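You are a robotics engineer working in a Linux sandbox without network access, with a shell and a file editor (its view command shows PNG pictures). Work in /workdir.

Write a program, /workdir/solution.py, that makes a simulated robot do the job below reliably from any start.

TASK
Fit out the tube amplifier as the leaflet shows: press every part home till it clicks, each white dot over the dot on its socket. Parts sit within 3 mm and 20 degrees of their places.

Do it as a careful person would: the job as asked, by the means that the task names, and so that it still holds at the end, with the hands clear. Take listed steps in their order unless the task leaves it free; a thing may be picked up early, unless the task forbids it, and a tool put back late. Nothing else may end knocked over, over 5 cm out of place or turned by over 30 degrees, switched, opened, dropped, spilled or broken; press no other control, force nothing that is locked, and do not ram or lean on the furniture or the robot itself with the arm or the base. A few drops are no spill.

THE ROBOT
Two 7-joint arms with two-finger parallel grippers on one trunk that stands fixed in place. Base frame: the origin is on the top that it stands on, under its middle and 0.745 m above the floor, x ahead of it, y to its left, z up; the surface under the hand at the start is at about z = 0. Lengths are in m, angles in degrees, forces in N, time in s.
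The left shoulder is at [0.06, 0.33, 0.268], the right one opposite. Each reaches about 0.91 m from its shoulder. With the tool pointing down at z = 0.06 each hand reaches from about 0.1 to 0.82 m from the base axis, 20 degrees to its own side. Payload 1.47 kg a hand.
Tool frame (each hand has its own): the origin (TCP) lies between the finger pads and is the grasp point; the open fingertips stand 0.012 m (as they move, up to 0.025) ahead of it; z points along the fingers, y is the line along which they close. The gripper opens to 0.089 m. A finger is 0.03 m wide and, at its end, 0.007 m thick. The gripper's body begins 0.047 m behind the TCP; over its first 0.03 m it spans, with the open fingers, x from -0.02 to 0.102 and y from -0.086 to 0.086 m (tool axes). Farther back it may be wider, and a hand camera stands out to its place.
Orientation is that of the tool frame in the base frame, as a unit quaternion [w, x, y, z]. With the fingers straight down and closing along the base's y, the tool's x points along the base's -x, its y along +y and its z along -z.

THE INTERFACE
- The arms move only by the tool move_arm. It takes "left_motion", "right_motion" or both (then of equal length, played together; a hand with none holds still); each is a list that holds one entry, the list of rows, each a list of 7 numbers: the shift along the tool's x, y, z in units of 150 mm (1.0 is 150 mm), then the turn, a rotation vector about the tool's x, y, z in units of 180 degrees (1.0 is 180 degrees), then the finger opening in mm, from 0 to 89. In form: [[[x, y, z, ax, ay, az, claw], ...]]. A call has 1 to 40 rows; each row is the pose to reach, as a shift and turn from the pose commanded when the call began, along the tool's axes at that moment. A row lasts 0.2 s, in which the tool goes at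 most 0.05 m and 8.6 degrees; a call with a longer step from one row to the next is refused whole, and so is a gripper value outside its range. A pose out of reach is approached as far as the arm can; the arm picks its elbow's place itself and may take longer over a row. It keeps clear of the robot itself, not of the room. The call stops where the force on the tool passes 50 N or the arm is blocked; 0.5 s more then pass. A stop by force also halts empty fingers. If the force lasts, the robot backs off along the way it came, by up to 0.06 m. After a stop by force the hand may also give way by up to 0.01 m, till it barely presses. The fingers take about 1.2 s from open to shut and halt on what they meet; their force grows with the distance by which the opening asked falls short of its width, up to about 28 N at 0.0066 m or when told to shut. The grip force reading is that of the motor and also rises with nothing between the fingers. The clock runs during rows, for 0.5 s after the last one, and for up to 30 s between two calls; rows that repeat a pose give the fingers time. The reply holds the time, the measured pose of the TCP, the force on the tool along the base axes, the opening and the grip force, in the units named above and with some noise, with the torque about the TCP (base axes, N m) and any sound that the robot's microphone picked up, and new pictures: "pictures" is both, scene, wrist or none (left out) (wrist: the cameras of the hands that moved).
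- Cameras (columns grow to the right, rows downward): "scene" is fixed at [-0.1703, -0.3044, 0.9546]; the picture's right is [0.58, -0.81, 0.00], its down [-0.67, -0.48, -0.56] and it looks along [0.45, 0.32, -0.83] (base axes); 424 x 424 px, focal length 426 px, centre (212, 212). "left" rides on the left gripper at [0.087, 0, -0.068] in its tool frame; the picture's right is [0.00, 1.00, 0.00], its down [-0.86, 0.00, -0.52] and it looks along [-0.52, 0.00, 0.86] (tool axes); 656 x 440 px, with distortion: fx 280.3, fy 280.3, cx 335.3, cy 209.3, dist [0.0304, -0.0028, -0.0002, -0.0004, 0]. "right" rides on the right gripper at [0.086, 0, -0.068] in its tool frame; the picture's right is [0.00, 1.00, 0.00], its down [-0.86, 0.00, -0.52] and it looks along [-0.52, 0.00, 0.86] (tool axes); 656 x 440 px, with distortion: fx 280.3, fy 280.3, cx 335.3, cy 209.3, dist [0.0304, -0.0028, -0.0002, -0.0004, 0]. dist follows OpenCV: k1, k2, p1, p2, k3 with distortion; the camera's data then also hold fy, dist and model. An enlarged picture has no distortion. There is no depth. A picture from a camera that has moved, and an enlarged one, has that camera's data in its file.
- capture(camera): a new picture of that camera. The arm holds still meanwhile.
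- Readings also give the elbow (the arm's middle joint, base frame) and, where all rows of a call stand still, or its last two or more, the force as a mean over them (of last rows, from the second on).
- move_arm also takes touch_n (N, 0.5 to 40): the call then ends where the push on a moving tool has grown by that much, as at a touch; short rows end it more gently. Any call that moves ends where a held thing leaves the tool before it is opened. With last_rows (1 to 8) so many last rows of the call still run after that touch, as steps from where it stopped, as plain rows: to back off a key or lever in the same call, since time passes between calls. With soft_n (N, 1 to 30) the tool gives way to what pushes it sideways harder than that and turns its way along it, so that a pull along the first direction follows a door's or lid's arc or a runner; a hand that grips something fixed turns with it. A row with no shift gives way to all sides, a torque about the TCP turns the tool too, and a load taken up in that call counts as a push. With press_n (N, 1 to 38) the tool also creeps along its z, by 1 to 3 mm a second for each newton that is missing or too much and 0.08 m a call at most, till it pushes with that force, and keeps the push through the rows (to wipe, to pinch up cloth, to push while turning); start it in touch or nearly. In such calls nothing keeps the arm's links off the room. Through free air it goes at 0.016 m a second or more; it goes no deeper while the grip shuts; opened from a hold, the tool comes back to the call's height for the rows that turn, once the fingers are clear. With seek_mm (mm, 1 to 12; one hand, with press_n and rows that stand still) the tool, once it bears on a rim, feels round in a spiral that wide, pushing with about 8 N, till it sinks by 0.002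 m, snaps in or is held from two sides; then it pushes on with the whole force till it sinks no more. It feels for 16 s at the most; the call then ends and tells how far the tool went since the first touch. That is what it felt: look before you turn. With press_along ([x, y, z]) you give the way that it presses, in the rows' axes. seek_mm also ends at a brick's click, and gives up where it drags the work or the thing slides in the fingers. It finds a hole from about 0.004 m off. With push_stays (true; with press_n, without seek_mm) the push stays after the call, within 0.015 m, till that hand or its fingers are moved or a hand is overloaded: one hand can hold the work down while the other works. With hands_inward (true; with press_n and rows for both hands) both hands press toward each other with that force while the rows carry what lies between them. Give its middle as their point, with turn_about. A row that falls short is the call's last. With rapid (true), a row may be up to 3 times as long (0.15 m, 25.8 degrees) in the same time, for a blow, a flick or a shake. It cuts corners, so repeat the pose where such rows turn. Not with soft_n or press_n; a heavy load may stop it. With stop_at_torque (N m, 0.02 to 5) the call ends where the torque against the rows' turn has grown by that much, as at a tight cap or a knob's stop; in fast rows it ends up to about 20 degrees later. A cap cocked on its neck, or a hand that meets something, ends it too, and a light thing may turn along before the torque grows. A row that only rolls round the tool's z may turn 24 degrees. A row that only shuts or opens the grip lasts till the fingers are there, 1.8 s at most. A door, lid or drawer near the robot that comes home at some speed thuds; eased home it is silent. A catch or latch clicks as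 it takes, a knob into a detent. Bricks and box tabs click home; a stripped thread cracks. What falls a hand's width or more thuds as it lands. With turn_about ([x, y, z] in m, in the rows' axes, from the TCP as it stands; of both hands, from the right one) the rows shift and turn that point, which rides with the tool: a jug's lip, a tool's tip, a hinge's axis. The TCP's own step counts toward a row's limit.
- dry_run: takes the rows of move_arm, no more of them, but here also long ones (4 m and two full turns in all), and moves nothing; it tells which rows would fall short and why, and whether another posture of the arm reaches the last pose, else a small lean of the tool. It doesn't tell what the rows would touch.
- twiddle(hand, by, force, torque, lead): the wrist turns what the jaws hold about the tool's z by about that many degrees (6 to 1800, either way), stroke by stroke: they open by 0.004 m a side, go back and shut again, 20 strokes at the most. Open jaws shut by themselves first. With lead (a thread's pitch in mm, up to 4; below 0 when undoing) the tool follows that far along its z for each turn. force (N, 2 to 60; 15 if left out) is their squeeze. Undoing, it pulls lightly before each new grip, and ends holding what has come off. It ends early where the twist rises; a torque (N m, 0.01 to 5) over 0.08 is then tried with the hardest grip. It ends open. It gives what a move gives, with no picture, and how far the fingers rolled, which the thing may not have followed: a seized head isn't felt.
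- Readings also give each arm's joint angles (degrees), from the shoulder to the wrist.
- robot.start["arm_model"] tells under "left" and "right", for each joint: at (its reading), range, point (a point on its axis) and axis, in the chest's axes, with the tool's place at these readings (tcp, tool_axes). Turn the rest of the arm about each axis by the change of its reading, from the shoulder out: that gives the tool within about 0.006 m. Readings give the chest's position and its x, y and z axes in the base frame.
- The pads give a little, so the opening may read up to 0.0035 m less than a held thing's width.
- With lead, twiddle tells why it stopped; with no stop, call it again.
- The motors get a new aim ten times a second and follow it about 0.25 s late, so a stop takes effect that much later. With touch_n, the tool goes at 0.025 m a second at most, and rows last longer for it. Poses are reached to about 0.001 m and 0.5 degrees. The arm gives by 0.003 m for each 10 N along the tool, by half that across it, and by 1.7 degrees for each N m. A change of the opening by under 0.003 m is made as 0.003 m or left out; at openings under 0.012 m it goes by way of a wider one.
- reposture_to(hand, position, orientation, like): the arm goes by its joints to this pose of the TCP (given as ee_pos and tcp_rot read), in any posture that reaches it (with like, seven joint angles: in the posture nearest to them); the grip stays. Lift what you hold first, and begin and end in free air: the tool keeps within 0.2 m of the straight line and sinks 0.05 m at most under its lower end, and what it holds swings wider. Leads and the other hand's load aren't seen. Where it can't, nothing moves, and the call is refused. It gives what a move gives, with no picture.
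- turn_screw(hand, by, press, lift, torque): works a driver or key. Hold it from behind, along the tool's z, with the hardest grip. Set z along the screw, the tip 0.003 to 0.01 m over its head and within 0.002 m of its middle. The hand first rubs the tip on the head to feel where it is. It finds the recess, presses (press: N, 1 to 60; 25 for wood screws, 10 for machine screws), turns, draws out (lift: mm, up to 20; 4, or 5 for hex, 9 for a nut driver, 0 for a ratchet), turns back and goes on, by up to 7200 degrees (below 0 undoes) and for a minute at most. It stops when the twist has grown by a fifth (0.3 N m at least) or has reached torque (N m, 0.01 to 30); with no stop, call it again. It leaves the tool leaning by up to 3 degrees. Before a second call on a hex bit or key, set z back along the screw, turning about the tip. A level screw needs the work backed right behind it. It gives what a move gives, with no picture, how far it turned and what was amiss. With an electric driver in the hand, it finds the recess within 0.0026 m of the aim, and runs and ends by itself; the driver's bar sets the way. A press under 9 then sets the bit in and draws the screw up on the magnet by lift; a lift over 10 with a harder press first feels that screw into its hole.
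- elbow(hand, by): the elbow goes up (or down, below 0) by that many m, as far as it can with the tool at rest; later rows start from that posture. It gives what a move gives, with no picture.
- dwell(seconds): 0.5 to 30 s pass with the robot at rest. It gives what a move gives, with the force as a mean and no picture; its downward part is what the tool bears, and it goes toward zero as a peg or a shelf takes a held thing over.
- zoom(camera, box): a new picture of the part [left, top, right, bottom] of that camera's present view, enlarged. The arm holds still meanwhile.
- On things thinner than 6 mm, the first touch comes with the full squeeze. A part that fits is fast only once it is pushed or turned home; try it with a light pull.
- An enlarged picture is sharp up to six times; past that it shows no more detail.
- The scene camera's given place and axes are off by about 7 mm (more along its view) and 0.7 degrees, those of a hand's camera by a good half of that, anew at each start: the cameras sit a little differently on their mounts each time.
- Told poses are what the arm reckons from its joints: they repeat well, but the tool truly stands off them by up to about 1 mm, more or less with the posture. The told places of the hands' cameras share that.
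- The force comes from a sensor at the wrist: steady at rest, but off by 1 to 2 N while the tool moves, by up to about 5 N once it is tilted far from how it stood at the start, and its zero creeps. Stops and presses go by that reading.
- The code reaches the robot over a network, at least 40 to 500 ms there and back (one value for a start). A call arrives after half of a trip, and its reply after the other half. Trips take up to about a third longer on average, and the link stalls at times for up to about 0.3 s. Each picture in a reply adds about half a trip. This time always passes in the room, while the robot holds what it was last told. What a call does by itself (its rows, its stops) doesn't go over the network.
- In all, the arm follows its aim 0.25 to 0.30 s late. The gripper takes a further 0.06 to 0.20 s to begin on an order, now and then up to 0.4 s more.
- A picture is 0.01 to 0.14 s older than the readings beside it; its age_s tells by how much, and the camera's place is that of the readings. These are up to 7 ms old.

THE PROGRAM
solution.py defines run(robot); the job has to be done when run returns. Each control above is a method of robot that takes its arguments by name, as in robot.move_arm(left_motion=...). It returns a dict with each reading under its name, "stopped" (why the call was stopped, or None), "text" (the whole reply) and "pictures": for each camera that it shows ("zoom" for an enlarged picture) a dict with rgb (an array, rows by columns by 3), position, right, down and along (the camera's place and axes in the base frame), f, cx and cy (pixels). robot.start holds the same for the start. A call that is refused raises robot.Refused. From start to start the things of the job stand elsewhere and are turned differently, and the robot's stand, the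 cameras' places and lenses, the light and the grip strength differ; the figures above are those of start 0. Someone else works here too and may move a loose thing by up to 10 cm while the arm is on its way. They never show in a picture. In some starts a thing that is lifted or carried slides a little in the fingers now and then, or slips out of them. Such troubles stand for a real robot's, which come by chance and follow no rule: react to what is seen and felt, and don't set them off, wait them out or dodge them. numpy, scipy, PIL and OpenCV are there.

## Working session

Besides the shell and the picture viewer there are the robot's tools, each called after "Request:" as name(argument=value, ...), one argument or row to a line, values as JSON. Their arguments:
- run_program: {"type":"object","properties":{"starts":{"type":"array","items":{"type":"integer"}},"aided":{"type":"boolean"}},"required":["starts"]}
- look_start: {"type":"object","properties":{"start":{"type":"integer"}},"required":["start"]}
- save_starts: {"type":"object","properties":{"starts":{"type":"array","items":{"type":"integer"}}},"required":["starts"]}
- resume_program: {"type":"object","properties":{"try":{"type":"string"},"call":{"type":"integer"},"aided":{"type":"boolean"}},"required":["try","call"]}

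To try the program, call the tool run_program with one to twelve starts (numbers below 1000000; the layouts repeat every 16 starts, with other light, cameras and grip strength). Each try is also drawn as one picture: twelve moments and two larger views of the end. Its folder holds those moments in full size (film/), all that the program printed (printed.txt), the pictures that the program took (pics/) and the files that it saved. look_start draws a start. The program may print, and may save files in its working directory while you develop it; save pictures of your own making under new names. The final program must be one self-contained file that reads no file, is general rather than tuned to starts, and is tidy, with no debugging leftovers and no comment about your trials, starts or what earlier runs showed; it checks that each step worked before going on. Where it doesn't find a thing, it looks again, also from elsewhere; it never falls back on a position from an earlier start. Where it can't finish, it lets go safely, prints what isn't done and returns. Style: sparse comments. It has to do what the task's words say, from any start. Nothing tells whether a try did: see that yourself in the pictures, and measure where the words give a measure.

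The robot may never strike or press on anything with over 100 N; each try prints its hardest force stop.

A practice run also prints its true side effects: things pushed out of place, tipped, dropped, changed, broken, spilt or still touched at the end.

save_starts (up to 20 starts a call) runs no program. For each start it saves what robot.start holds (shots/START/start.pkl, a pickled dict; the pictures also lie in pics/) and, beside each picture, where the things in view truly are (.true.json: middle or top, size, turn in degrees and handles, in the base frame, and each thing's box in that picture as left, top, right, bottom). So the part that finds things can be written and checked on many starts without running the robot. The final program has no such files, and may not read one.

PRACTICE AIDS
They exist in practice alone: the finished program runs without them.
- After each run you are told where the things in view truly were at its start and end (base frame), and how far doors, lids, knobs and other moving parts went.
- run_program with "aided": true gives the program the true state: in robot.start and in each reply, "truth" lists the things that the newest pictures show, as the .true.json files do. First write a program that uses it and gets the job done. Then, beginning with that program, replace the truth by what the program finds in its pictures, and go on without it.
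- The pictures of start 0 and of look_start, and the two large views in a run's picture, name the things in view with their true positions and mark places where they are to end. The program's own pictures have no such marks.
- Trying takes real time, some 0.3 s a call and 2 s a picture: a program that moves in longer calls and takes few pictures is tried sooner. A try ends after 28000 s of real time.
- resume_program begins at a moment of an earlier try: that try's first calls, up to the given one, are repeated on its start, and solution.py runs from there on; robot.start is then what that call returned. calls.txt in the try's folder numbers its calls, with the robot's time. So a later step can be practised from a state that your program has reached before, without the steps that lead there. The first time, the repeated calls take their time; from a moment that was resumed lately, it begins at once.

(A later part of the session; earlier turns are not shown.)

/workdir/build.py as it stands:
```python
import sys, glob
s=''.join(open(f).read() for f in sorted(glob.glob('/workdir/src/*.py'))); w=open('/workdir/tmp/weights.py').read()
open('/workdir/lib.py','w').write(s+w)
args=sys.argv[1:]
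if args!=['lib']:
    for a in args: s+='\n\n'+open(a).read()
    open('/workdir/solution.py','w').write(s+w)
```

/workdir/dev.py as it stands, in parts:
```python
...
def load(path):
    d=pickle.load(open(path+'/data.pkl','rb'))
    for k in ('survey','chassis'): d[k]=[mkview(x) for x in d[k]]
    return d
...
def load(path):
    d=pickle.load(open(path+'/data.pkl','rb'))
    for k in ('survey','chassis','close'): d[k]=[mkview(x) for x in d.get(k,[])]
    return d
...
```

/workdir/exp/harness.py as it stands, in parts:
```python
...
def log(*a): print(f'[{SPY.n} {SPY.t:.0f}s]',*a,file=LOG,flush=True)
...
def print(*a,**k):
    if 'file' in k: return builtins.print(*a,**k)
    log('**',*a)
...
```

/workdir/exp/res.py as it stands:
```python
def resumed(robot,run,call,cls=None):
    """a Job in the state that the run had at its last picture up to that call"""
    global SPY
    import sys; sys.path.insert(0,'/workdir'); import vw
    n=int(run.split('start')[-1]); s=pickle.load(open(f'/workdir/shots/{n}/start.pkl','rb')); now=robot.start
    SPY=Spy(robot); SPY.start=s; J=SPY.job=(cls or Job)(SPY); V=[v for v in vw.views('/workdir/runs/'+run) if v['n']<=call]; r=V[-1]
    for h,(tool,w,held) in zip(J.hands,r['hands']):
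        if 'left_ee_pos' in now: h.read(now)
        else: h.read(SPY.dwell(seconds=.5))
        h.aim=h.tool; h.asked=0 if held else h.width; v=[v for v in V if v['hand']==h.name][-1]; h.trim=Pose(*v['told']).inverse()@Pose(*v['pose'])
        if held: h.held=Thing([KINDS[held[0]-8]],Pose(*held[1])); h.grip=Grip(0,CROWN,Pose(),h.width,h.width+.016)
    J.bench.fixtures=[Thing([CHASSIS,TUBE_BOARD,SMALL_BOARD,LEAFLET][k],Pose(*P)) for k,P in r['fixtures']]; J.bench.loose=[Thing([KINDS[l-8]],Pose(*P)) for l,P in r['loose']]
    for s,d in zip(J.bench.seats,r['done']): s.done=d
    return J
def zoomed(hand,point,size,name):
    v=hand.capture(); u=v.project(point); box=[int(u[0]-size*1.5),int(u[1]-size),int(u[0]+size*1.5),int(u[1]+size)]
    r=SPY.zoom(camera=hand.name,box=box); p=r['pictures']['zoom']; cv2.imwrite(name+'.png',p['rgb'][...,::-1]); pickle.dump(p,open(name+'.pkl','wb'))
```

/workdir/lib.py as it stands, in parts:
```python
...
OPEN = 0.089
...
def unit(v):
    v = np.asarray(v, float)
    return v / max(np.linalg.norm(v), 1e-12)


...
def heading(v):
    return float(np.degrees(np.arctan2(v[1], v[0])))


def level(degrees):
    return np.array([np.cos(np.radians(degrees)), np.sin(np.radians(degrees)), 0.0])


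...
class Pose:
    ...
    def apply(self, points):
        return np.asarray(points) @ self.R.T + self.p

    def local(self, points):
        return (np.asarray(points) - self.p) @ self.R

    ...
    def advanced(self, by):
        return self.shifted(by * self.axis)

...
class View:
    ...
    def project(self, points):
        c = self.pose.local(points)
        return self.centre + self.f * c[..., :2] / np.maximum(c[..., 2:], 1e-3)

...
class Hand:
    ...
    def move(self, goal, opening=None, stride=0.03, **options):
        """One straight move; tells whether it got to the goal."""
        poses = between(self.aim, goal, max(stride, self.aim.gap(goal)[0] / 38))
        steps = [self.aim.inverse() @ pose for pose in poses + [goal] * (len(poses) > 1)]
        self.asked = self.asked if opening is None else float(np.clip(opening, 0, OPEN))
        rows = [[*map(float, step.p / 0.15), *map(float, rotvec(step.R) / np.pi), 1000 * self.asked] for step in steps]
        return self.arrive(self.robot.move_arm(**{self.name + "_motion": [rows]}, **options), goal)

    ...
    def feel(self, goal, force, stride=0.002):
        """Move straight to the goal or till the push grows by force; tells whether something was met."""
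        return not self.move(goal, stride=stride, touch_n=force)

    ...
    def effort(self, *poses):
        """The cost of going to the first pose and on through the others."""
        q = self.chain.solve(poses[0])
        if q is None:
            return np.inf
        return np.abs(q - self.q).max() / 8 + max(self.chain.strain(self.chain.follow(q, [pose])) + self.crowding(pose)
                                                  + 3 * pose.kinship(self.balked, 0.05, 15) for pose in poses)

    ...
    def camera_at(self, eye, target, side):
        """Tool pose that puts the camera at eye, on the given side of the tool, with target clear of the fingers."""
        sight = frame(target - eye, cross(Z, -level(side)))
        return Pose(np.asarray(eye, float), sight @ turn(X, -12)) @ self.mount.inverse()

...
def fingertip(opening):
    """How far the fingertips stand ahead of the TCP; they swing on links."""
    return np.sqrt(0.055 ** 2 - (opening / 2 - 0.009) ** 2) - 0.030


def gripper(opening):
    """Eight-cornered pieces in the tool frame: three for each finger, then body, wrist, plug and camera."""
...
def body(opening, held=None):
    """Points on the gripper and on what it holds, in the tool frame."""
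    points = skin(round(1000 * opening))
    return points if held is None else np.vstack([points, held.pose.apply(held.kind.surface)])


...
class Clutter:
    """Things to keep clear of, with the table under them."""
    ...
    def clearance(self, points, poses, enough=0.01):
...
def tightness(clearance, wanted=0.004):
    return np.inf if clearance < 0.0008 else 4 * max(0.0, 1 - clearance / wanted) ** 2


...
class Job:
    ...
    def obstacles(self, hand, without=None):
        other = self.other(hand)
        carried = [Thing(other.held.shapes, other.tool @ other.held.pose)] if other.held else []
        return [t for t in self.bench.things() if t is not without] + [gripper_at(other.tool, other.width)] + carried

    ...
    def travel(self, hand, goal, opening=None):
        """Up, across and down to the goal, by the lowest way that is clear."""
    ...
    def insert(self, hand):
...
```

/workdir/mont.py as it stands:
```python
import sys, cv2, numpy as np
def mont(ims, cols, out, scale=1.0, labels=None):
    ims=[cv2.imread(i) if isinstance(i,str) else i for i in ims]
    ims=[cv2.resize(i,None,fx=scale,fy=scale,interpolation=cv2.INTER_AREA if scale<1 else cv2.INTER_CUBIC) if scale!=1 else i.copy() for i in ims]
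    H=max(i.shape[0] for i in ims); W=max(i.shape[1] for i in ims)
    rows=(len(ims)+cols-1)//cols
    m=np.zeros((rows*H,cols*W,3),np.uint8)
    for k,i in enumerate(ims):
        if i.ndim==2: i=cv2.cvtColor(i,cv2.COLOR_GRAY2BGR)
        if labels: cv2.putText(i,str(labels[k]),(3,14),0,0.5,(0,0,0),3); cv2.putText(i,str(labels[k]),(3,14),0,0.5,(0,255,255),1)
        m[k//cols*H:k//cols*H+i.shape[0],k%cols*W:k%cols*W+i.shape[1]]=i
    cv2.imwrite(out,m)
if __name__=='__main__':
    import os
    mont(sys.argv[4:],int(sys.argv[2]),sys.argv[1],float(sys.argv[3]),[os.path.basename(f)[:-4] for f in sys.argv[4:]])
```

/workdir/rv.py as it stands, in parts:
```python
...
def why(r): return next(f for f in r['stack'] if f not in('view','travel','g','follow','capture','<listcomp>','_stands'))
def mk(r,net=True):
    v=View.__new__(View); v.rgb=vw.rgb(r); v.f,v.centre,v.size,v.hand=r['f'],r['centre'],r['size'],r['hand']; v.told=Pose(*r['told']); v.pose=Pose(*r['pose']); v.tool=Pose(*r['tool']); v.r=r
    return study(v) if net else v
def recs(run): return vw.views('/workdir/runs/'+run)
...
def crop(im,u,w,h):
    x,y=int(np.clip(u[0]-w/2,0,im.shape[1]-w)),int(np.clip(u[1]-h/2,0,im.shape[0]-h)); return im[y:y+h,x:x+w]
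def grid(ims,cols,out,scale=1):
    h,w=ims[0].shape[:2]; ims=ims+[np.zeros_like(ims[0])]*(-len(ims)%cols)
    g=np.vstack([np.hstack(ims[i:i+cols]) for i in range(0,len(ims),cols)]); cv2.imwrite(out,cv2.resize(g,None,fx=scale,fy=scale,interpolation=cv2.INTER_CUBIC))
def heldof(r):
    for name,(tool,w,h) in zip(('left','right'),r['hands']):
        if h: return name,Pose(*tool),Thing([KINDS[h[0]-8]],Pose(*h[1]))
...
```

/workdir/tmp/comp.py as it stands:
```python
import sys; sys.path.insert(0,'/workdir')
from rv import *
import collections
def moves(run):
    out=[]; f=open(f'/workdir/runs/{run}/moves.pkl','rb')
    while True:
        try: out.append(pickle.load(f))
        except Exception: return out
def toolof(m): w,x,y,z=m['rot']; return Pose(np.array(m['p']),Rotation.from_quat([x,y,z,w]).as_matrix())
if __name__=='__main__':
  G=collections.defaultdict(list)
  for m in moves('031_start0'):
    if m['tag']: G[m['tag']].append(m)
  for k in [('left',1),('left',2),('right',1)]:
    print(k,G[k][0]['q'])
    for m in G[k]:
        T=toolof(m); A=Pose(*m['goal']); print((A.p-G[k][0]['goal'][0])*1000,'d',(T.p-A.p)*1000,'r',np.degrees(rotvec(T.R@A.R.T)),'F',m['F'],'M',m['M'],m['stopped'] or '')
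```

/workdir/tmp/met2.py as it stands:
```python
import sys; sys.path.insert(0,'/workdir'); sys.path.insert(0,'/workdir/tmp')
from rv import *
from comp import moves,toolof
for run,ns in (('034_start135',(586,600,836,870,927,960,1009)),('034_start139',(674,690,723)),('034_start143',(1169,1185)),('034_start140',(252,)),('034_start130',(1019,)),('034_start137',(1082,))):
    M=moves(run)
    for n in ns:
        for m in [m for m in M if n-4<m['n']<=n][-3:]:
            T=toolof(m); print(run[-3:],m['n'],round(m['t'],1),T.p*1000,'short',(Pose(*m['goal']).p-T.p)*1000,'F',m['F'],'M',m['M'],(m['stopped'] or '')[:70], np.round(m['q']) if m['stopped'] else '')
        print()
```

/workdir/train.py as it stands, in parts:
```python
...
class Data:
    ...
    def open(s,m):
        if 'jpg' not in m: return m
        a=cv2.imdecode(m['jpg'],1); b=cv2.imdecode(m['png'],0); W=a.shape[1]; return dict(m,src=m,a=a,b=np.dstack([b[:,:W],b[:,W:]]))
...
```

```bash
cd /workdir; export OMP_NUM_THREADS=1; python3 tmp/met.py '034*' 139:674 139:690 135:586 135:836 143:1169 140:252 2>&1 | cut -c1-170; python3 tmp/met2.py | cut -c1-210 | head -40
```

```text
130 1019 shield l short 23.4 lean 17 w 38 tipz 36.4 fix [ 22.2  26.4 355.4 196.8] F [0.1, -0.7, 0.1] 1
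132 1153 small tube l short 3.4 lean 38 w 26 tipz -0.5 fix [  1.8  62.8 237.4 107.3] F [-1.9, 1.1, 3.3] 3
132 1170 small tube r short 4.8 lean 26 w 19 tipz 6.4 fix [  4.5  63.5 239.2 111.2] F [-0.1, 0.3, 2.2] 3
132 1212 small tube l short 15.3 lean 8 w 37 tipz 18.2 fix [ 25.2  27.9 259.   90.7] F [-2.5, 0.7, 2.5] 1
135 586 capacitor r short 5.4 lean 17 w 48 tipz 18.3 fix [  8.  320.1   2.2 178.9] F [0.4, 1.6, -1.4] 3
135 600 capacitor l short 14.1 lean 16 w 48 tipz 25.5 fix [  9.5 323.1   4.  182.8] F [0.0, 1.4, -0.4] 1
135 836 small tube r short 5.9 lean 15 w 37 tipz 6.6 fix [ 17.4  50.9 258.6  43.4] F [1.0, -0.4, 0.5] 3
135 855 small tube l short 7.4 lean 15 w 37 tipz 7.2 fix [ 17.9  52.4 258.9  44.3] F [0.1, -0.4, -0.1] 3
135 870 small tube r short 21.6 lean 7 w 26 tipz 24.6 fix [ 24.2  58.9 254.6  54. ] F [0.8, -0.3, 0.8] 1
135 887 small tube l short 24.2 lean 8 w 26 tipz 24.6 fix [ 23.8  60.5 253.6  55.3] F [1.3, -0.1, 0.9] 1
135 927 small tube r short 9.6 lean 5 w 37 tipz 12.7 fix [ 38.8  71.5 240.2  25.8] F [1.2, 0.2, 0.3] 1
135 944 small tube l short 13.2 lean 16 w 37 tipz 15.2 fix [ 38.7  76.  238.   27.6] F [0.9, -0.2, -1.5] 1
135 960 small tube l short 23.0 lean 8 w 37 tipz 27.3 fix [ 36.7  71.6 242.4  35. ] F [0.2, -0.6, 1.1] 1
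135 977 small tube r short 4.5 lean 15 w 37 tipz 5.8 fix [ 38.5  72.  240.3  24.4] F [0.2, 0.0, 0.0] 3
135 994 small tube l short 23.8 lean 21 w 37 tipz 28.3 fix [ 36.5  74.  243.2  35.6] F [-0.1, -0.6, 0.9] 1
135 1009 small tube r short 25.6 lean 9 w 37 tipz 26.8 fix [ 38.4  76.6 239.5  33.6] F [1.4, 0.1, 0.4] 1
136 689 small tube l short 6.4 lean 16 w 31 tipz 7.0 fix [  5.7  22.5 268.9 147.2] F [-0.1, -0.5, -0.3] 3
136 1097 knob r short 8.4 lean 30 w 40 tipz 19.0 fix [130.    9.  393.6 219.5] F [-0.1, -0.8, -0.3] 2
137 1082 knob r short 31.5 lean 0 w 40 tipz 35.4 fix [ 11.3  25.9 304.4 260.5] F [-1.4, -1.7, 0.4] 1
139 674 small tube r short 12.2 lean 15 w 37 tipz 26.4 fix [245.5  15.6 517.5 132.9] F [-1.0, 1.1, 0.9] 1
139 690 small tube l short 16.9 lean 15 w 30 tipz 28.9 fix [249.9  16.8 520.9 136.2] F [-1.1, -0.2, -0.5] 1
139 707 small tube r short 4.0 lean 12 w 36 tipz 20.8 fix [247.8   4.9 521.1 135.3] F [-0.7, 0.8, 1.1] 3
139 723 small tube l short 18.5 lean 15 w 37 tipz 30.6 fix [247.6  20.6 519.8 137.4] F [-1.2, 0.0, -0.7] 1
140 252 power tube l short 17.5 lean 11 w 47 tipz 34.4 fix [  4.6 309.8  24.4 205.1] F [-0.9, 0.4, 1.0] 1
143 1169 knob r short 41.1 lean 26 w 40 tipz 39.1 fix [ 50.7  29.1 365.7 270.2] F [0.0, -0.9, 1.8] 1
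143 1185 knob r short 50.2 lean 31 w 34 tipz 44.2 fix [ 50.7  34.2 364.1 270.5] F [0.3, 0.1, 1.6] 1
135 584 1036.9 [248.  184.2  53.1] short [ 0.2 -0.6 -0.1] F [1.1, 2.7, -0.6] M [-0.15, 0.1, 0.02]  
135 585 1038.8 [247.7 183.9  50.1] short [-0.4 -2.3 -4.8] F [0.4, 1.6, -1.4] M [-0.04, 0.03, 0.01] stopped in row 5 (right hand): the force on the tool changed by as muc [69. 40.  2. 88. -0. 69. 70.]
135 586 1040.0 [247.4 184.3  50.7] short [ 0.4 -0.1  0.4] F [1.1, 4.6, -3.2] M [-0.11, 0.09, 0.04]  

135 597 1067.3 [248.6 195.3 206.5] short [ 0.1 -0.2 -0.5] F [0.2, -0.3, -0.1] M [0.02, 0.04, -0.02]  
135 598 1069.2 [248.6 195.7  96.1] short [ 0.1 -0.6  0.3] F [0.0, -0.3, -0.3] M [0.03, 0.01, -0.01]  
135 600 1073.0 [246.2 185.2  56.8] short [-1.2 -2.  -5.7] F [0.0, 1.4, -0.4] M [-0.11, 0.04, -0.03] stopped in row 11 (left hand): the force on the tool changed by as muc [ 30. -29.   0. 177.  30.  32.   4.]

135 834 1537.1 [ 390.2 -105.8   39.4] short [ 0.2 -0.  -0.1] F [0.4, -0.1, 0.2] M [0.0, 0.01, -0.06]  
135 835 1539.0 [ 390.5 -105.7   37. ] short [-2.1  0.1 -5.5] F [1.0, -0.4, 0.5] M [0.02, 0.08, -0.05] stopped in row 4 (right hand): the force on the tool changed by as muc [ 30.  15.   0. 132.  12.  46. -69.]
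135 836 1540.1 [ 390.5 -105.6   38. ] short [ 0.3 -0.1 -0. ] F [0.4, 0.0, 0.2] M [-0.01, 0.02, -0.06]  

135 867 1615.9 [392.1 -96.  198.1] short [-0.3 -0.4  0.6] F [0.5, -0.3, 0.2] M [0.04, 0.04, -0.05]  
135 868 1617.9 [391.9 -96.7  83.5] short [-0.1  0.3  0.1] F [0.5, 0.0, 0.3] M [0.0, 0.04, -0.04]  
135 870 1621.4 [389.1 -99.2  52. ] short [ -2.8  -1.1 -13.4] F [0.8, -0.3, 0.8] M [0.0, 0.06, -0.03] stopped in row 9 (right hand): the force on the tool changed by as muc [ 37.   9.  -4. 138.   8.  39. -64.]

135 924 1744.9 [404.3 -89.9 192.9] short [0.1 1.  0.2] F [0.7, -0.2, -0.1] M [0.01, 0.07, -0.03]  
135 925 1746.9 [404.7 -89.5  83.8] short [-0.3  0.6 -0.1] F [0.6, -0.2, -0.1] M [0.0, 0.06, -0.03]  
135 927 1751.0 [406.5 -86.3  38.4] short [-2.1  0.5 -1.3] F [1.2, 0.2, 0.3] M [-0.07, 0.07, -0.01] stopped in row 11 (right hand): the force on the tool changed by as mu [ 37.  11.  -2. 141.  11.  27. -65.]

135 957 1813.4 [403.2 -94.  193.8] short [ 0.3 -0.2  0.4] F [0.0, -0.3, 0.2] M [0.03, 0.0, -0.01]  
135 958 1815.4 [403.3 -94.4  85.4] short [0.2 0.2 0.2] F [0.0, -0.5, 0.2] M [0.06, 0.01, 0.0]  
135 960 1818.9 [403.9 -89.4  53.5] short [ -0.2   3.  -14.7] F [0.2, -0.6, 1.1] M [0.04, 0.08, 0.01] stopped in row 9 (left hand): the force on the tool changed by as much [ 50.  31.   3. 103.  -8.  53. -34.]

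135 1006 1929.4 [404.3 -77.5 194.1] short [-0.6  0.7 -0.2] F [1.2, -0.2, -0.1] M [0.0, 0.16, -0.05]  
135 1007 1931.4 [403.9 -77.8  84.8] short [-0.2  1.  -0.3] F [1.2, 0.0, -0.1] M [-0.02, 0.16, -0.04]  
135 1009 1934.6 [405.  -79.   53.1] short [ -0.6  -0.7 -17.7] F [1.4, 0.1, 0.4] M [-0.02, 0.19, -0.07] stopped in row 9 (right hand): the force on the tool changed by as muc [ 37.  13.   2. 132. -11.  41. 136.]

139 671 972.3 [ 325.1 -254.4  204.6] short [-0.1  0.1  0.6] F [-0.9, 1.0, 0.8] M [-0.12, -0.11, -0.02]  
139 672 974.0 [ 324.6 -254.8   97.2] short [0.4 0.5 0.2] F [-0.8, 1.2, 1.1] M [-0.16, -0.07, -0.02]  
139 674 977.1 [ 335.2 -261.6   56.5] short [-1.9 -1.6 -4.1] F [-1.0, 1.1, 0.9] M [-0.14, -0.11, -0.01] stopped in row 11 (right hand): the force on the tool changed by as mu [ 15. -18.   2. 171. -32.  23.  -6.]

139 687 1000.7 [ 315.4 -258.3  205.7] short [ 0.4  0.4 -0.3] F [-1.1, -0.2, -0.5] M [0.02, -0.19, 0.02]  
139 688 1002.4 [ 316.1 -258.    96. ] short [-0.3  0.1 -0.1] F [-1.0, 0.0, -0.7] M [-0.04, -0.17, -0.01]  
139 690 1005.5 [ 328.  -262.6   58.6] short [ 0.2  1.  -9. ] F [-1.1, -0.2, -0.5] M [0.01, -0.18, 0.01] stopped in row 11 (left hand): the force on the tool changed by as muc [ 66.  39.   2.  95. -18.  35. -39.

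139 720 1062.0 [ 316.4 -256.1  205.2] short [ 0.5 -0.2 -0.1] F [-1.2, 0.1, -0.7] M [-0.03, -0.2, 0.0]  
139 721 1063.6 [ 317.2 -256.3   94.7] short [-0.3 -0.   0.5] F [-1.1, 0.1, -0.9] M [-0.03, -0.19, 0.01]  
139 723 1066.7 [ 327.  -262.5   60.9] short [  0.3   0.1 -10.6] F [-1.2, 0.0, -0.7] M [0.0, -0.2, 0.01] stopped in row 11 (left hand): the force on the tool changed by as muc [ 70.  39.  -2.  95. -14.  36. 138.
```

View /workdir/tmp/o.png

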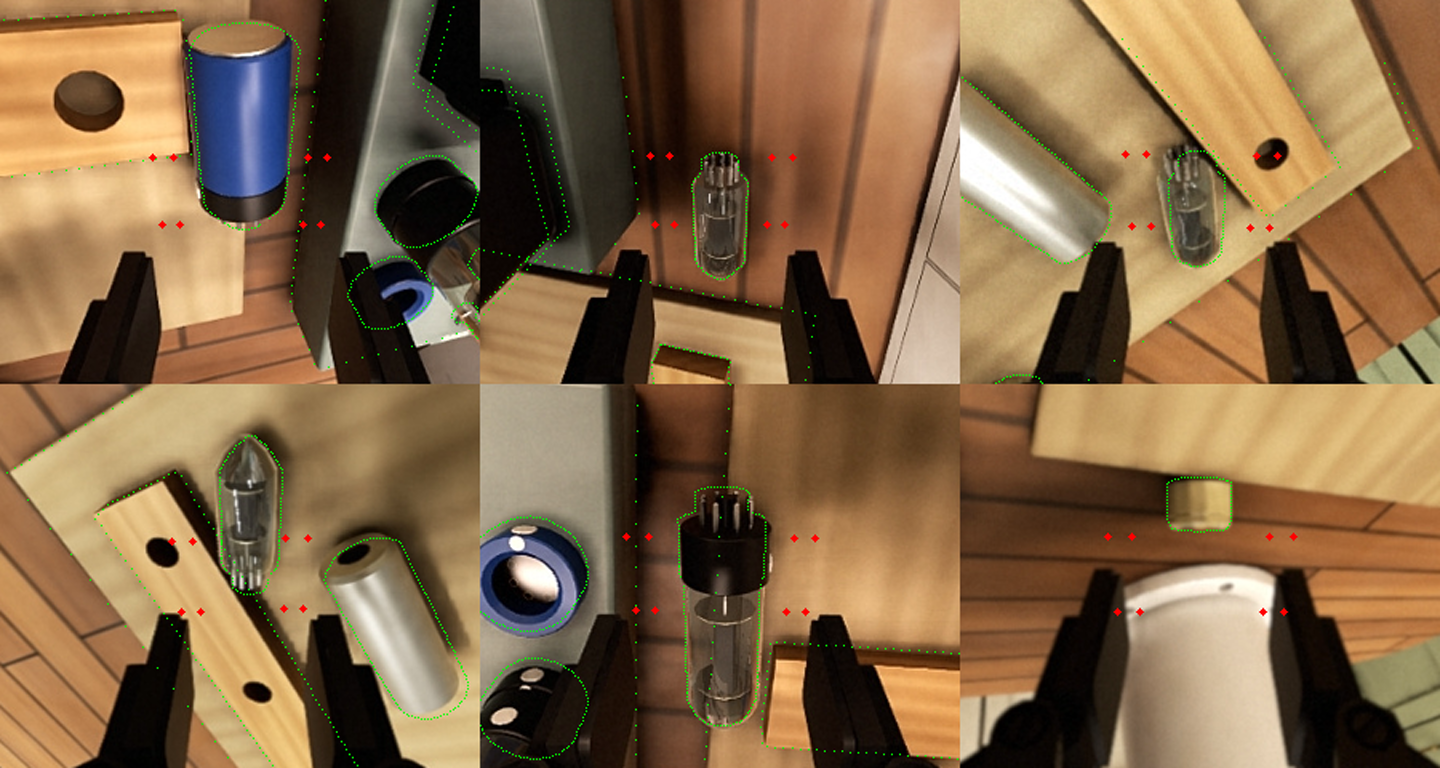

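```bash
cd /workdir; sed -i 's/: s.done=d/: s.filled=s.pressed=s.clicked=d/' exp/res.py; cat > exp/met.py <<'EOF'
def run(robot):
    import sys; sys.path.insert(0,'/workdir/tmp')
    J=resumed(robot,'034_start139',689); h=J.hands[0]
    M=[]; f=open('/workdir/runs/034_start139/moves.pkl','rb')
    while True:
        try: M.append(pickle.load(f))
        except EOFError: break
    G=Pose(*[m for m in M if m['n']==690][0]['goal']).advanced(.008); h.asked=h.width
    start=h.aim
    log('tool',h.tool.p*1000,'goal',G.p*1000,'w',h.width)
    for rep in range(2):
        h.move(G.advanced(-.025)); F0=h.force
        for d in np.arange(-.022,.0011,.0015):
            h.move(G.advanced(d)); m=re.search('left_moment.*',SPY.last).group(0)
            log('%.1f'%(1000*d),'at %.1f'%(1000*G.local(h.tool.p)[2]),'F tool',(h.force-F0)@h.tool.R,m)
            if np.linalg.norm(h.force-F0)>6: break
        zoomed(h,h.tool.apply(Z*.02),70,f'own{rep}')
        if rep==0:
            o=J.hands[1]
            try:
                tip=h.tool.apply(Z*.02); best=None
                for way in range(0,360,15):
                    for side in (0,45,-45,90,-90,180):
                        P=o.camera_at(tip*[1,1,0]+.2*level(way)+Z*.2,tip,way+side)
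                        c=o.effort(P)+abs(level(way)@h.tool.R[:,1])*3+tightness(Clutter(J.obstacles(o)).clearance(body(OPEN),[P],.04)-.02,.02)
                        if best is None or c<best[0]: best=c,P
                log('view cost',best[0]); J.travel(o,best[1]); zoomed(o,tip,45,'side')
            except Exception: log(traceback.format_exc()[-600:])
        h.move(start)
    for stride in (.005,.005,.003,.002):
        met=h.feel(G.advanced(-.008),5,stride); log('feel',stride,met,'at %.1f'%(1000*G.local(h.tool.p)[2]),h.force,SPY.last[:300] if met else '')
        if met:
            met=h.feel(G,5,.001); log('  again',met,'at %.1f'%(1000*G.local(h.tool.p)[2]),h.force)
        h.move(start)
EOF
python3 build.py exp/harness.py exp/res.py exp/met.py; ls shots | tr '\n' ' '
```

```text
0 1 10 11 12 13 14 15 16 17 18 19 2 20 21 22 23 24 25 26 27 28 29 3 30 31 37 4 44 45 46 48 49 5 54 6 7 8 9 
```

Request:
save_starts(
  starts=[139,135],
)

```text
shots/139: start.pkl, pics/000_scene.true.json, pics/000_right.true.json, pics/000_left.true.json
shots/135: start.pkl, pics/000_scene.true.json, pics/000_right.true.json, pics/000_left.true.json
```

Request:
resume_program(
  try="034_start139",
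  call=689,
  aided=true,
)

```text
start 139: the program ran to its end; ended at 1063 s after 52 calls; force stops 0; side effects: none; picture: runs/036_start139/film.png
truly, at the start (base frame, m): tube amplifier chassis middle [0.236, 0.108, 0.059], turned 2.0 degrees; black power tube middle [0.244, 0.365, 0.025], turned 2.0 degrees; black power tube middle [0.228, 0.455, 0.026], turned 152.0 degrees; black power tube middle [0.37, 0.372, 0.06], turned -60.0 degrees; black power tube middle [0.414, 0.237, 0.015], turned -45.0 degrees; brown rectifier tube middle [0.488, 0.489, 0.019], turned 136.0 degrees; blue capacitor middle [0.328, 0.5, 0.027], turned -2.0 degrees; blue capacitor middle [0.324, 0.404, 0.026], turned -179.0 degrees; small radio tube middle [0.407, -0.25, 0.02], turned -11.0 degrees; tube shield middle [0.297, -0.221, 0.024], turned -1.0 degrees; small radio tube middle [0.327, -0.28, 0.02], turned 149.0 degrees; tube shield middle [0.334, -0.066, 0.024], turned -6.0 degrees; small radio tube middle [0.451, -0.163, 0.01], turned 4.0 degrees; tube shield middle [0.226, -0.176, 0.024], turned -167.0 degrees; amplifier knob middle [0.172, -0.176, 0.019], turned 37.0 degrees; amplifier knob middle [0.164, -0.088, 0.019], turned -102.0 degrees
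truly, at the end (base frame, m): tube amplifier chassis middle [0.236, 0.108, 0.059], turned 2.0 degrees; black power tube middle [0.128, 0.112, 0.094], turned -6.0 degrees; black power tube middle [0.18, 0.114, 0.094], turned -6.0 degrees; brown rectifier tube middle [0.236, 0.116, 0.099], turned -10.0 degrees; blue capacitor middle [0.128, 0.06, 0.082], turned -12.0 degrees; tube shield middle [0.271, -0.221, 0.024], turned 179.0 degrees; small radio tube middle [0.327, -0.28, 0.02], turned 149.0 degrees; tube shield middle [0.334, -0.066, 0.024], turned -6.0 degrees; small radio tube middle [0.238, 0.068, 0.077], turned 125.0 degrees; tube shield middle [0.226, -0.176, 0.024], turned -167.0 degrees; amplifier knob middle [0.172, -0.176, 0.019], turned 37.0 degrees; amplifier knob middle [0.164, -0.088, 0.019], turned -102.0 degrees; amplifier knob middle [0.195, -0.305, 0.019], turned 124.0 degrees; pilot lamp jewel middle [0.213, 0.531, 0.019], turned -126.0 degrees; second tube amplifier parts board middle [0.285, -0.197, 0.011], turned -92.0 degrees; tube amplifier leaflet middle [0.552, 0.108, 0.133], turned -89.0 degrees
```

```bash
cd /workdir; cut -c1-330 runs/036_start139/log.txt; ls runs/036_start139; tail -1 tmp/net7.log
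```

```text
[0 0s] tool [ 315.9 -258.3   96.1] goal [ 330.  -262.7   41.8] w 0.0304
[2 1005s] -22.0 at -21.7 F tool [0.2 0.  0.2] left_moment: [-0.01, -0.18, 0.02]
[3 1006s] -20.5 at -20.6 F tool [0.4 0.3 0. ] left_moment: [-0.01, -0.22, 0.02]
[4 1007s] -19.0 at -18.4 F tool [ 0.2 -0.1 -0.1] left_moment: [0.01, -0.14, 0.01]
[5 1008s] -17.5 at -17.3 F tool [0.2 0.4 0.3] left_moment: [-0.04, -0.22, 0.02]
[6 1008s] -16.0 at -16.4 F tool [-0.   0.1 -0. ] left_moment: [-0.05, -0.16, 0.01]
[7 1009s] -14.5 at -14.3 F tool [0.2 0.2 0.2] left_moment: [-0.02, -0.19, 0.02]
[8 1010s] -13.0 at -12.9 F tool [0.3 0.2 0.2] left_moment: [-0.01, -0.21, 0.02]
[9 1011s] -11.5 at -10.5 F tool [0.  0.2 0.3] left_moment: [-0.03, -0.17, 0.02]
[10 1012s] -10.0 at -9.5 F tool [ 0.2 -0.1 -0.1] left_moment: [-0.02, -0.14, 0.0]
[11 1013s] -8.5 at -8.8 F tool [ 0.1 -0.   0. ] left_moment: [-0.03, -0.16, -0.01]
[12 1014s] -7.0 at -6.2 F tool [ 0.2  0.2 -0.2] left_moment: [-0.03, -0.19, 0.01]
[13 1014s] -5.5 at -5.3 F tool [-0.   0.   0.1] left_moment: [-0.04, -0.15, 0.01]
[14 1015s] -4.0 at -4.3 F tool [ 0.1  0.3 -0.1] left_moment: [-0.06, -0.2, 0.02]
[15 1016s] -2.5 at -2.1 F tool [ 0.   0.2 -0.2] left_moment: [-0.04, -0.17, 0.01]
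[16 1017s] -1.0 at -0.9 F tool [ 0.3  0.2 -0. ] left_moment: [-0.01, -0.18, 0.03]
[17 1018s] 0.5 at 0.1 F tool [ 0.2  0.3 -0.4] left_moment: [0.0, -0.2, 0.01]
[19 1018s] view cost 0.20507170628130753
[26 1027s] -22.0 at -21.8 F tool [ 0.1 -0.  -0.3] left_moment: [0.01, -0.17, 0.02]
[27 1028s] -20.5 at -20.5 F tool [-0.   0.1 -0. ] left_moment: [-0.01, -0.16, 0.02]
[28 1029s] -19.0 at -19.4 F tool [ 0.  -0.1 -0.2] left_moment: [0.0, -0.15, 0.01]
[29 1030s] -17.5 at -17.8 F tool [-0.   0.3 -0.2] left_moment: [-0.04, -0.2, -0.01]
[30 1031s] -16.0 at -15.8 F tool [-0.1  0.3 -0.3] left_moment: [-0.04, -0.21, 0.01]
[31 1032s] -14.5 at -14.7 F tool [-0.2  0.3  0. ] left_moment: [-0.07, -0.18, 0.01]
[32 1032s] -13.0 at -13.5 F tool [-0.3  0.1 -0. ] left_moment: [-0.04, -0.14, 0.0]
[33 1033s] -11.5 at -11.1 F tool [-0.   0.1 -0. ] left_moment: [-0.02, -0.18, 0.02]
[34 1034s] -10.0 at -10.4 F tool [-0.1  0.1  0.1] left_moment: [-0.02, -0.17, 0.02]
[35 1035s] -8.5 at -8.2 F tool [-0.5 -0.1  0.1] left_moment: [-0.07, -0.12, 0.0]
[36 1036s] -7.0 at -6.6 F tool [0.1 0.2 0.1] left_moment: [0.0, -0.2, 0.03]
[37 1037s] -5.5 at -5.7 F tool [-0.2  0.3 -0.2] left_moment: [-0.04, -0.2, 0.01]
[38 1038s] -4.0 at -3.4 F tool [-0.1 -0.   0.1] left_moment: [-0.01, -0.16, 0.01]
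[39 1038s] -2.5 at -2.3 F tool [0.1 0.2 0.2] left_moment: [-0.01, -0.2, 0.01]
[40 1039s] -1.0 at -1.4 F tool [-0.   0.1 -0.1] left_moment: [-0.01, -0.18, 0.01]
[41 1040s] 0.5 at 0.0 F tool [ 0.2  0.2 -1.1] left_moment: [0.0, -0.25, 0.03]
[45 1045s] feel 0.005 False at -7.9 [-1.   0.1 -0.6] 
[47 1049s] feel 0.005 False at -7.9 [-1.3  0.2 -0.5] 
[49 1054s] feel 0.003 False at -7.8 [-1.3  0.1 -0.6] 
[51 1062s] feel 0.002 False at -7.9 [-1.2  0.  -0.7] 
calls.txt
film
film.png
log.txt
moves.pkl
moves.txt
own0.pkl
own0.png
own1.pkl
own1.png
pics
printed.txt
side.pkl
side.png
solution.py
views.pkl
48000 [0.6047 0.1457 0.1327 0.1056] 8171
```

```bash
cd /workdir; export OMP_NUM_THREADS=1; python3 - <<'EOF'
import sys; sys.path.insert(0,'tmp')
from rv import *
from comp import moves,toolof
a=[r for r in recs('034_start139') if r['n']<690][-1]
R=list(recs('036_start139'))
ims=[mk(a,False).rgb[...,::-1]]+[mk(r,False).rgb[...,::-1] for r in R[:2]]+[cv2.resize(cv2.imread('runs/036_start139/side.png'),(656,440))]
grid([np.ascontiguousarray(i) for i in ims],2,'tmp/o.png')
for m in moves('034_start139'):
    if 686<=m['n']<=692: print(m['n'],m['t'],m['hand'],np.array(m['p'])*1000,m['w'],m['F'],m['stopped'])
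print([ (t['name'],t['centre']) for t in a['truth'] if 'shield' in t['name'] or 'radio' in t['name']])
print([ (t['name'],t['centre']) for t in R[0]['truth'] if 'shield' in t['name'] or 'radio' in t['name']])
EOF
sed -n 688,692p runs/034_start139/calls.txt | cut -c1-300; sed -n '733,736p' runs/036_start139/calls.txt | cut -c1-300
```

```text
686 999.1 left [ 315.2 -258.4  205.4] 0.0889 [-1.3, 0.3, -0.9] None
687 1000.7 left [ 315.4 -258.3  205.7] 0.0304 [-1.1, -0.2, -0.5] None
688 1002.4 left [ 316.1 -258.    96. ] 0.0304 [-1.0, 0.0, -0.7] None
690 1005.5 left [ 328.  -262.6   58.6] 0.0304 [-1.1, -0.2, -0.5] stopped in row 11 (left hand): the force on the tool changed by as much as was asked; the commanded pose now lies on the row's line, as far along as the tool got
691 1007.7 left [ 320.9 -258.4   88.1] 0.0304 [-1.0, -0.1, -0.6] None
692 1010.4 left [ 321.1 -258.2  259.9] 0.0304 [-0.9, 0.0, -0.4] None
[('small radio tube', [0.293, 0.07, 0.077]), ('tube shield', [0.299, -0.221, 0.024]), ('small radio tube', [0.327, -0.28, 0.02]), ('tube shield', [0.334, -0.066, 0.024]), ('small radio tube', [0.238, 0.068, 0.077]), ('tube shield', [0.226, -0.176, 0.024])]
[('small radio tube', [0.293, 0.07, 0.077]), ('tube shield', [0.271, -0.221, 0.024]), ('small radio tube', [0.327, -0.28, 0.02]), ('tube shield', [0.334, -0.066, 0.024]), ('small radio tube', [0.238, 0.068, 0.077]), ('tube shield', [0.226, -0.176, 0.024])]
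688 1002.4 s move_arm
689 1002.5 s capture
690 1005.5 s move_arm
691 1007.7 s move_arm
692 1010.4 s move_arm
733 1042.0 s move_arm
734 1044.8 s move_arm
735 1046.1 s move_arm
736 1049.0 s move_arm
```

View /workdir/tmp/o.png

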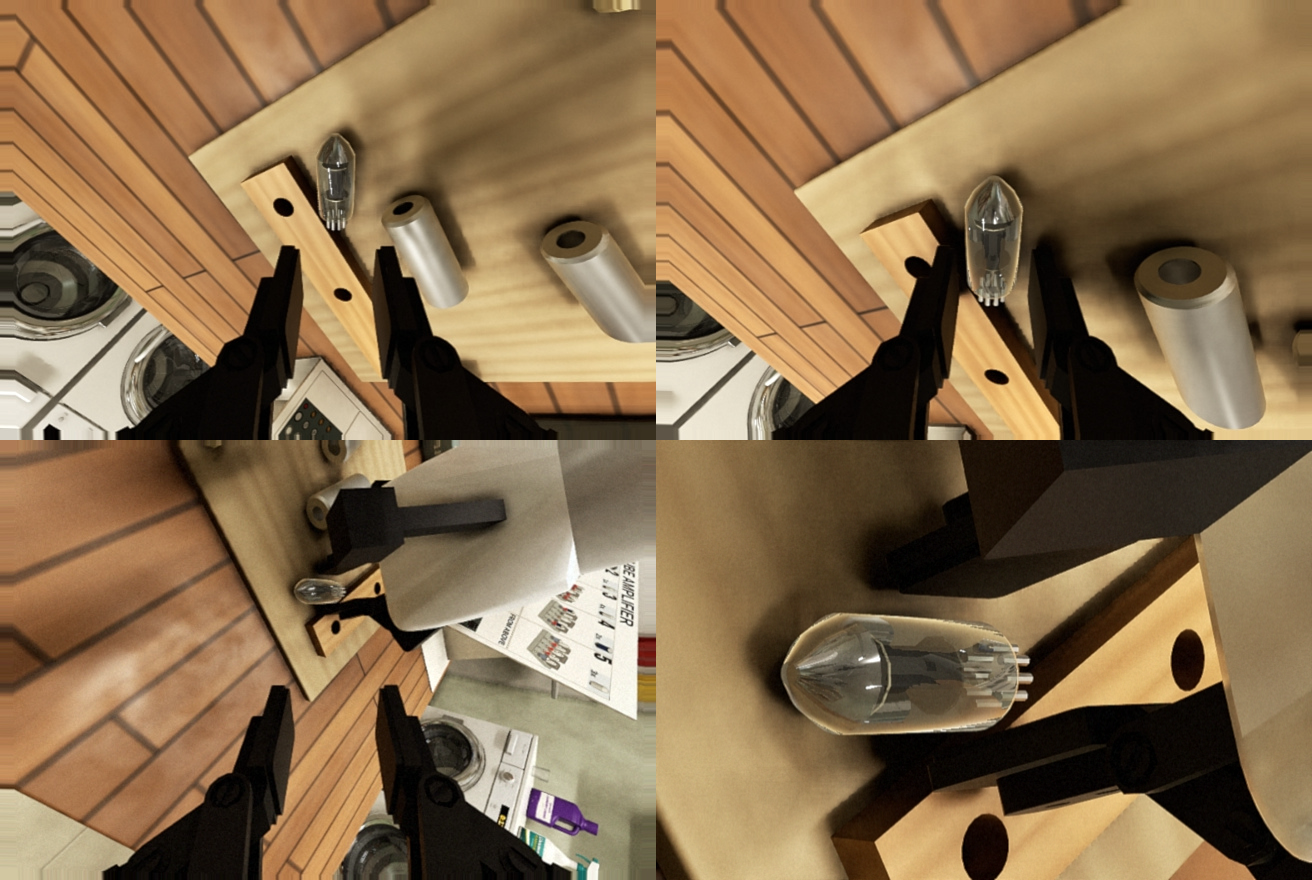

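```bash
cd /workdir; export OMP_NUM_THREADS=1; python3 - <<'EOF'
import sys; sys.path.insert(0,'tmp')
from rv import *
from comp import moves,toolof
def wire(im,v,tool,w,s=1):
    for piece in gripper(w)[:6]:
        P=(v.project(tool.apply(piece))+.5)*s
        for a,b in itertools.combinations(range(8),2):
            if bin(a^b).count('1')==1: cv2.line(im,tuple(np.int32(P[a]*16)),tuple(np.int32(P[b]*16)),(0,255,0),1,cv2.LINE_AA,4)
def bright(im): return np.uint8(255*(im/255.)**.5)
ims=[]
R=[r for r in recs('034_start136') if why(r)=='inspect']
best=[]
for r in R:
    name,tool,held=heldof(r); d=unit(tool.local(r['pose'][0])); best.append((abs(d[1]),r))
best.sort(key=lambda t:t[0])
for _,r in best[:3]:
    v=mk(r,False); name,tool,held=heldof(r); w=r['hands'][name=='right'][1]
    im=bright(cv2.resize(v.rgb[...,::-1],None,fx=3,fy=3,interpolation=cv2.INTER_CUBIC)); raw=im.copy(); wire(im,v,tool,w,3)
    u=v.project(tool.apply(Z*-.02))*3; ims+=[crop(raw,u,700,460),crop(im,u,700,460)]
grid(ims,2,'tmp/o.png')
EOF
```

```text
(no output)
```

View /workdir/tmp/o.png

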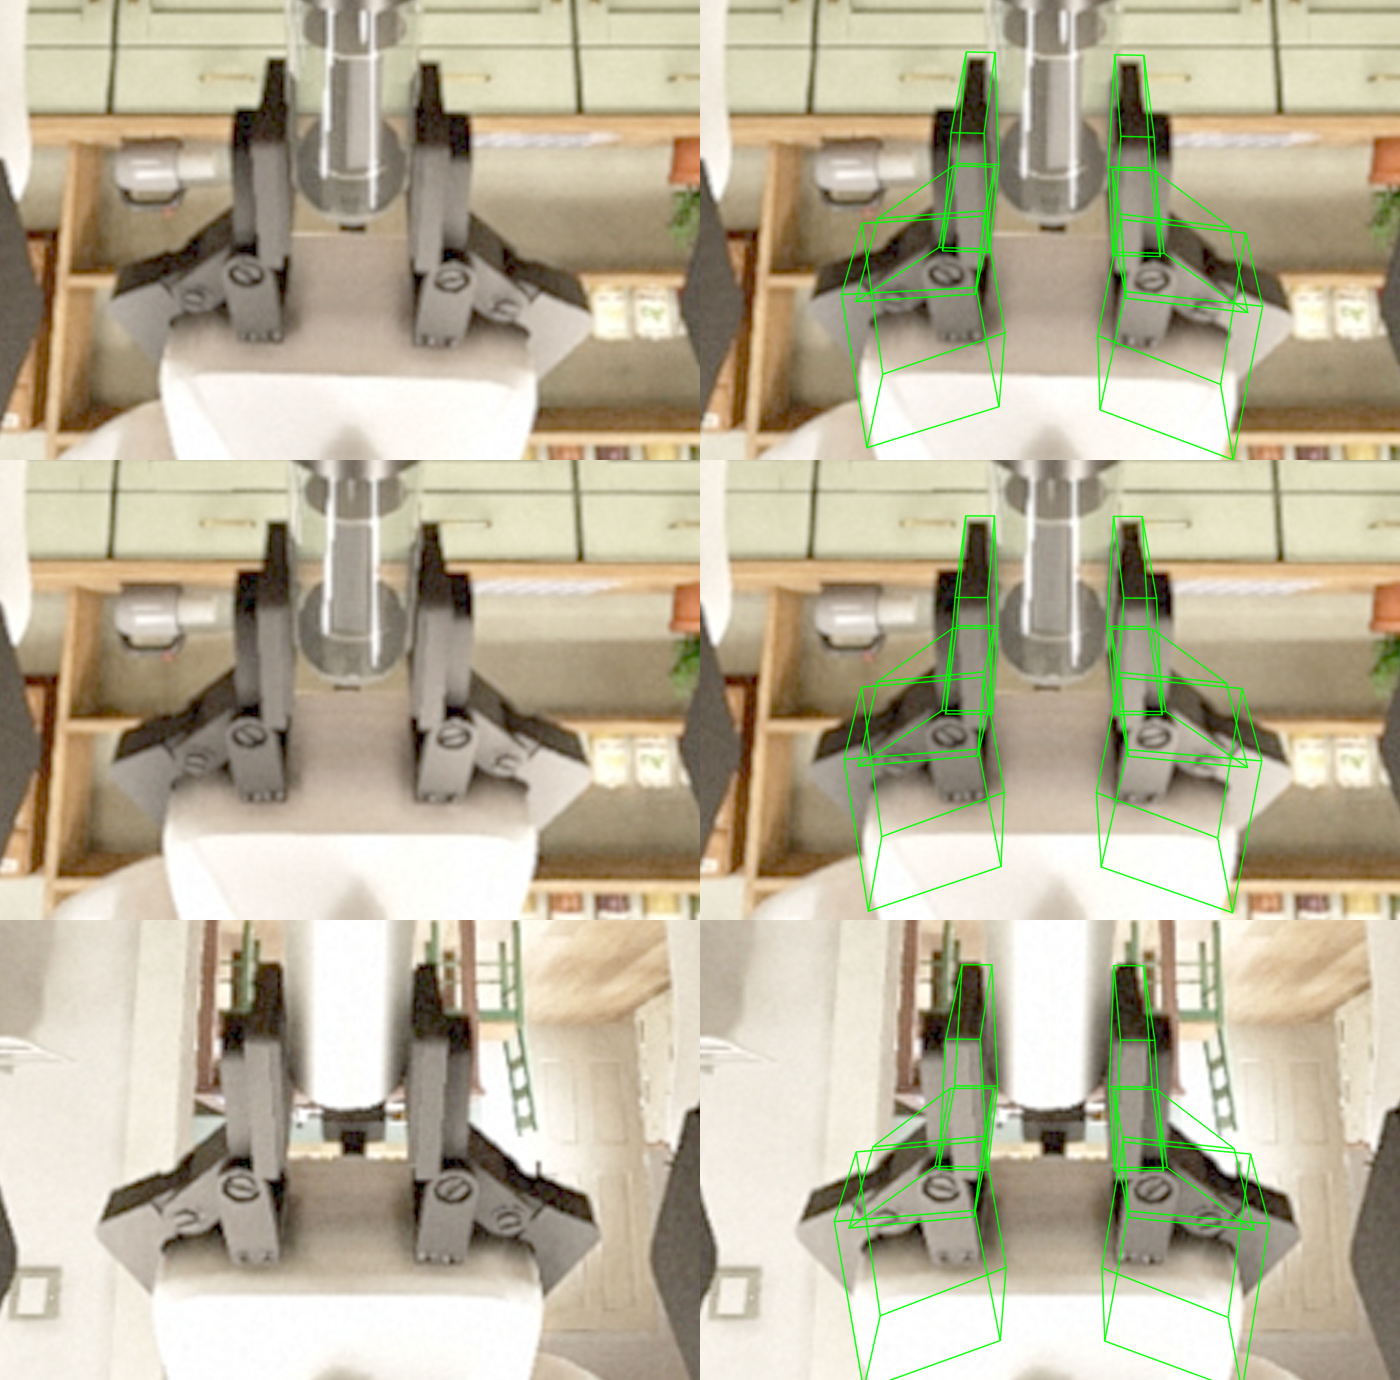

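```bash
cd /workdir; export OMP_NUM_THREADS=1; cat > tmp/fing.py <<'EOF'
import sys; sys.path.insert(0,'/workdir'); sys.path.insert(0,'/workdir/tmp')
from rv import *
from comp import moves,toolof
old=lib.gripper
def new(opening,hull=False):
    def link(half, *corners):
        return np.array([[x, y, z] for x in (-half, half) for y, z in corners])
    h,t=opening/2,fingertip(opening)
    pivot=np.array([.035,-.091]); a=np.array([h+.026,t-.061])-pivot; n=np.array([a[1],-a[0]]); K=lambda u,v:tuple(pivot+u*a+v*n)
    finger=[link(.015,(h,t),(h+.007,t),(h,t-.039),(h+.007,t-.039)),
            link(.008,(h+.007,t-.008),(h+.0135,t-.008),(h+.007,t-.040),(h+(.024 if hull else .0135),t-.040)),
            link(.014,(h+.003,t-.039),(h+.014,t-.039),(h+.003,t-.052),(h+.030,t-.055)),
            link(.012,(h+.003,t-.052),K(1.12,0),(.014,-.076),K(0,0)),
            link(.010,K(1.12,0),K(1.02,.36),K(0,0),K(0,.2))]
    return finger+[p*[1,-1,1] for p in finger]+old(opening)[6:]
def wire(im,v,tool,w,s=1,model=new):
    for piece in model(w)[:-2]:
        P=(v.project(tool.apply(piece))+.5)*s
        for a,b in itertools.combinations(range(8),2):
            if bin(a^b).count('1')==1: cv2.line(im,tuple(np.int32(P[a]*16)),tuple(np.int32(P[b]*16)),(0,255,0),1,cv2.LINE_AA,4)
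def bright(im): return np.uint8(255*(im/255.)**.5)
if __name__=='__main__':
    ims=[]; R=[r for r in recs('034_start136') if why(r)=='inspect']; best=[]
    for r in R:
        name,tool,held=heldof(r); d=unit(tool.local(r['pose'][0])); best.append((abs(heading(d)),r))
    for want in (180,140,105,60):
        r=min(best,key=lambda t:abs(t[0]-want))[1]
        v=mk(r,False); name,tool,held=heldof(r); w=r['hands'][name=='right'][1]
        im=bright(cv2.resize(v.rgb[...,::-1],None,fx=3,fy=3,interpolation=cv2.INTER_CUBIC)); raw=im.copy(); wire(im,v,tool,w,3)
        u=v.project(tool.apply(Z*-.035))*3; ims+=[crop(raw,u,700,430),crop(im,u,700,430)]
    grid(ims,2,'/workdir/tmp/o.png',.9)
EOF
python3 tmp/fing.py
```

```text
(no output)
```

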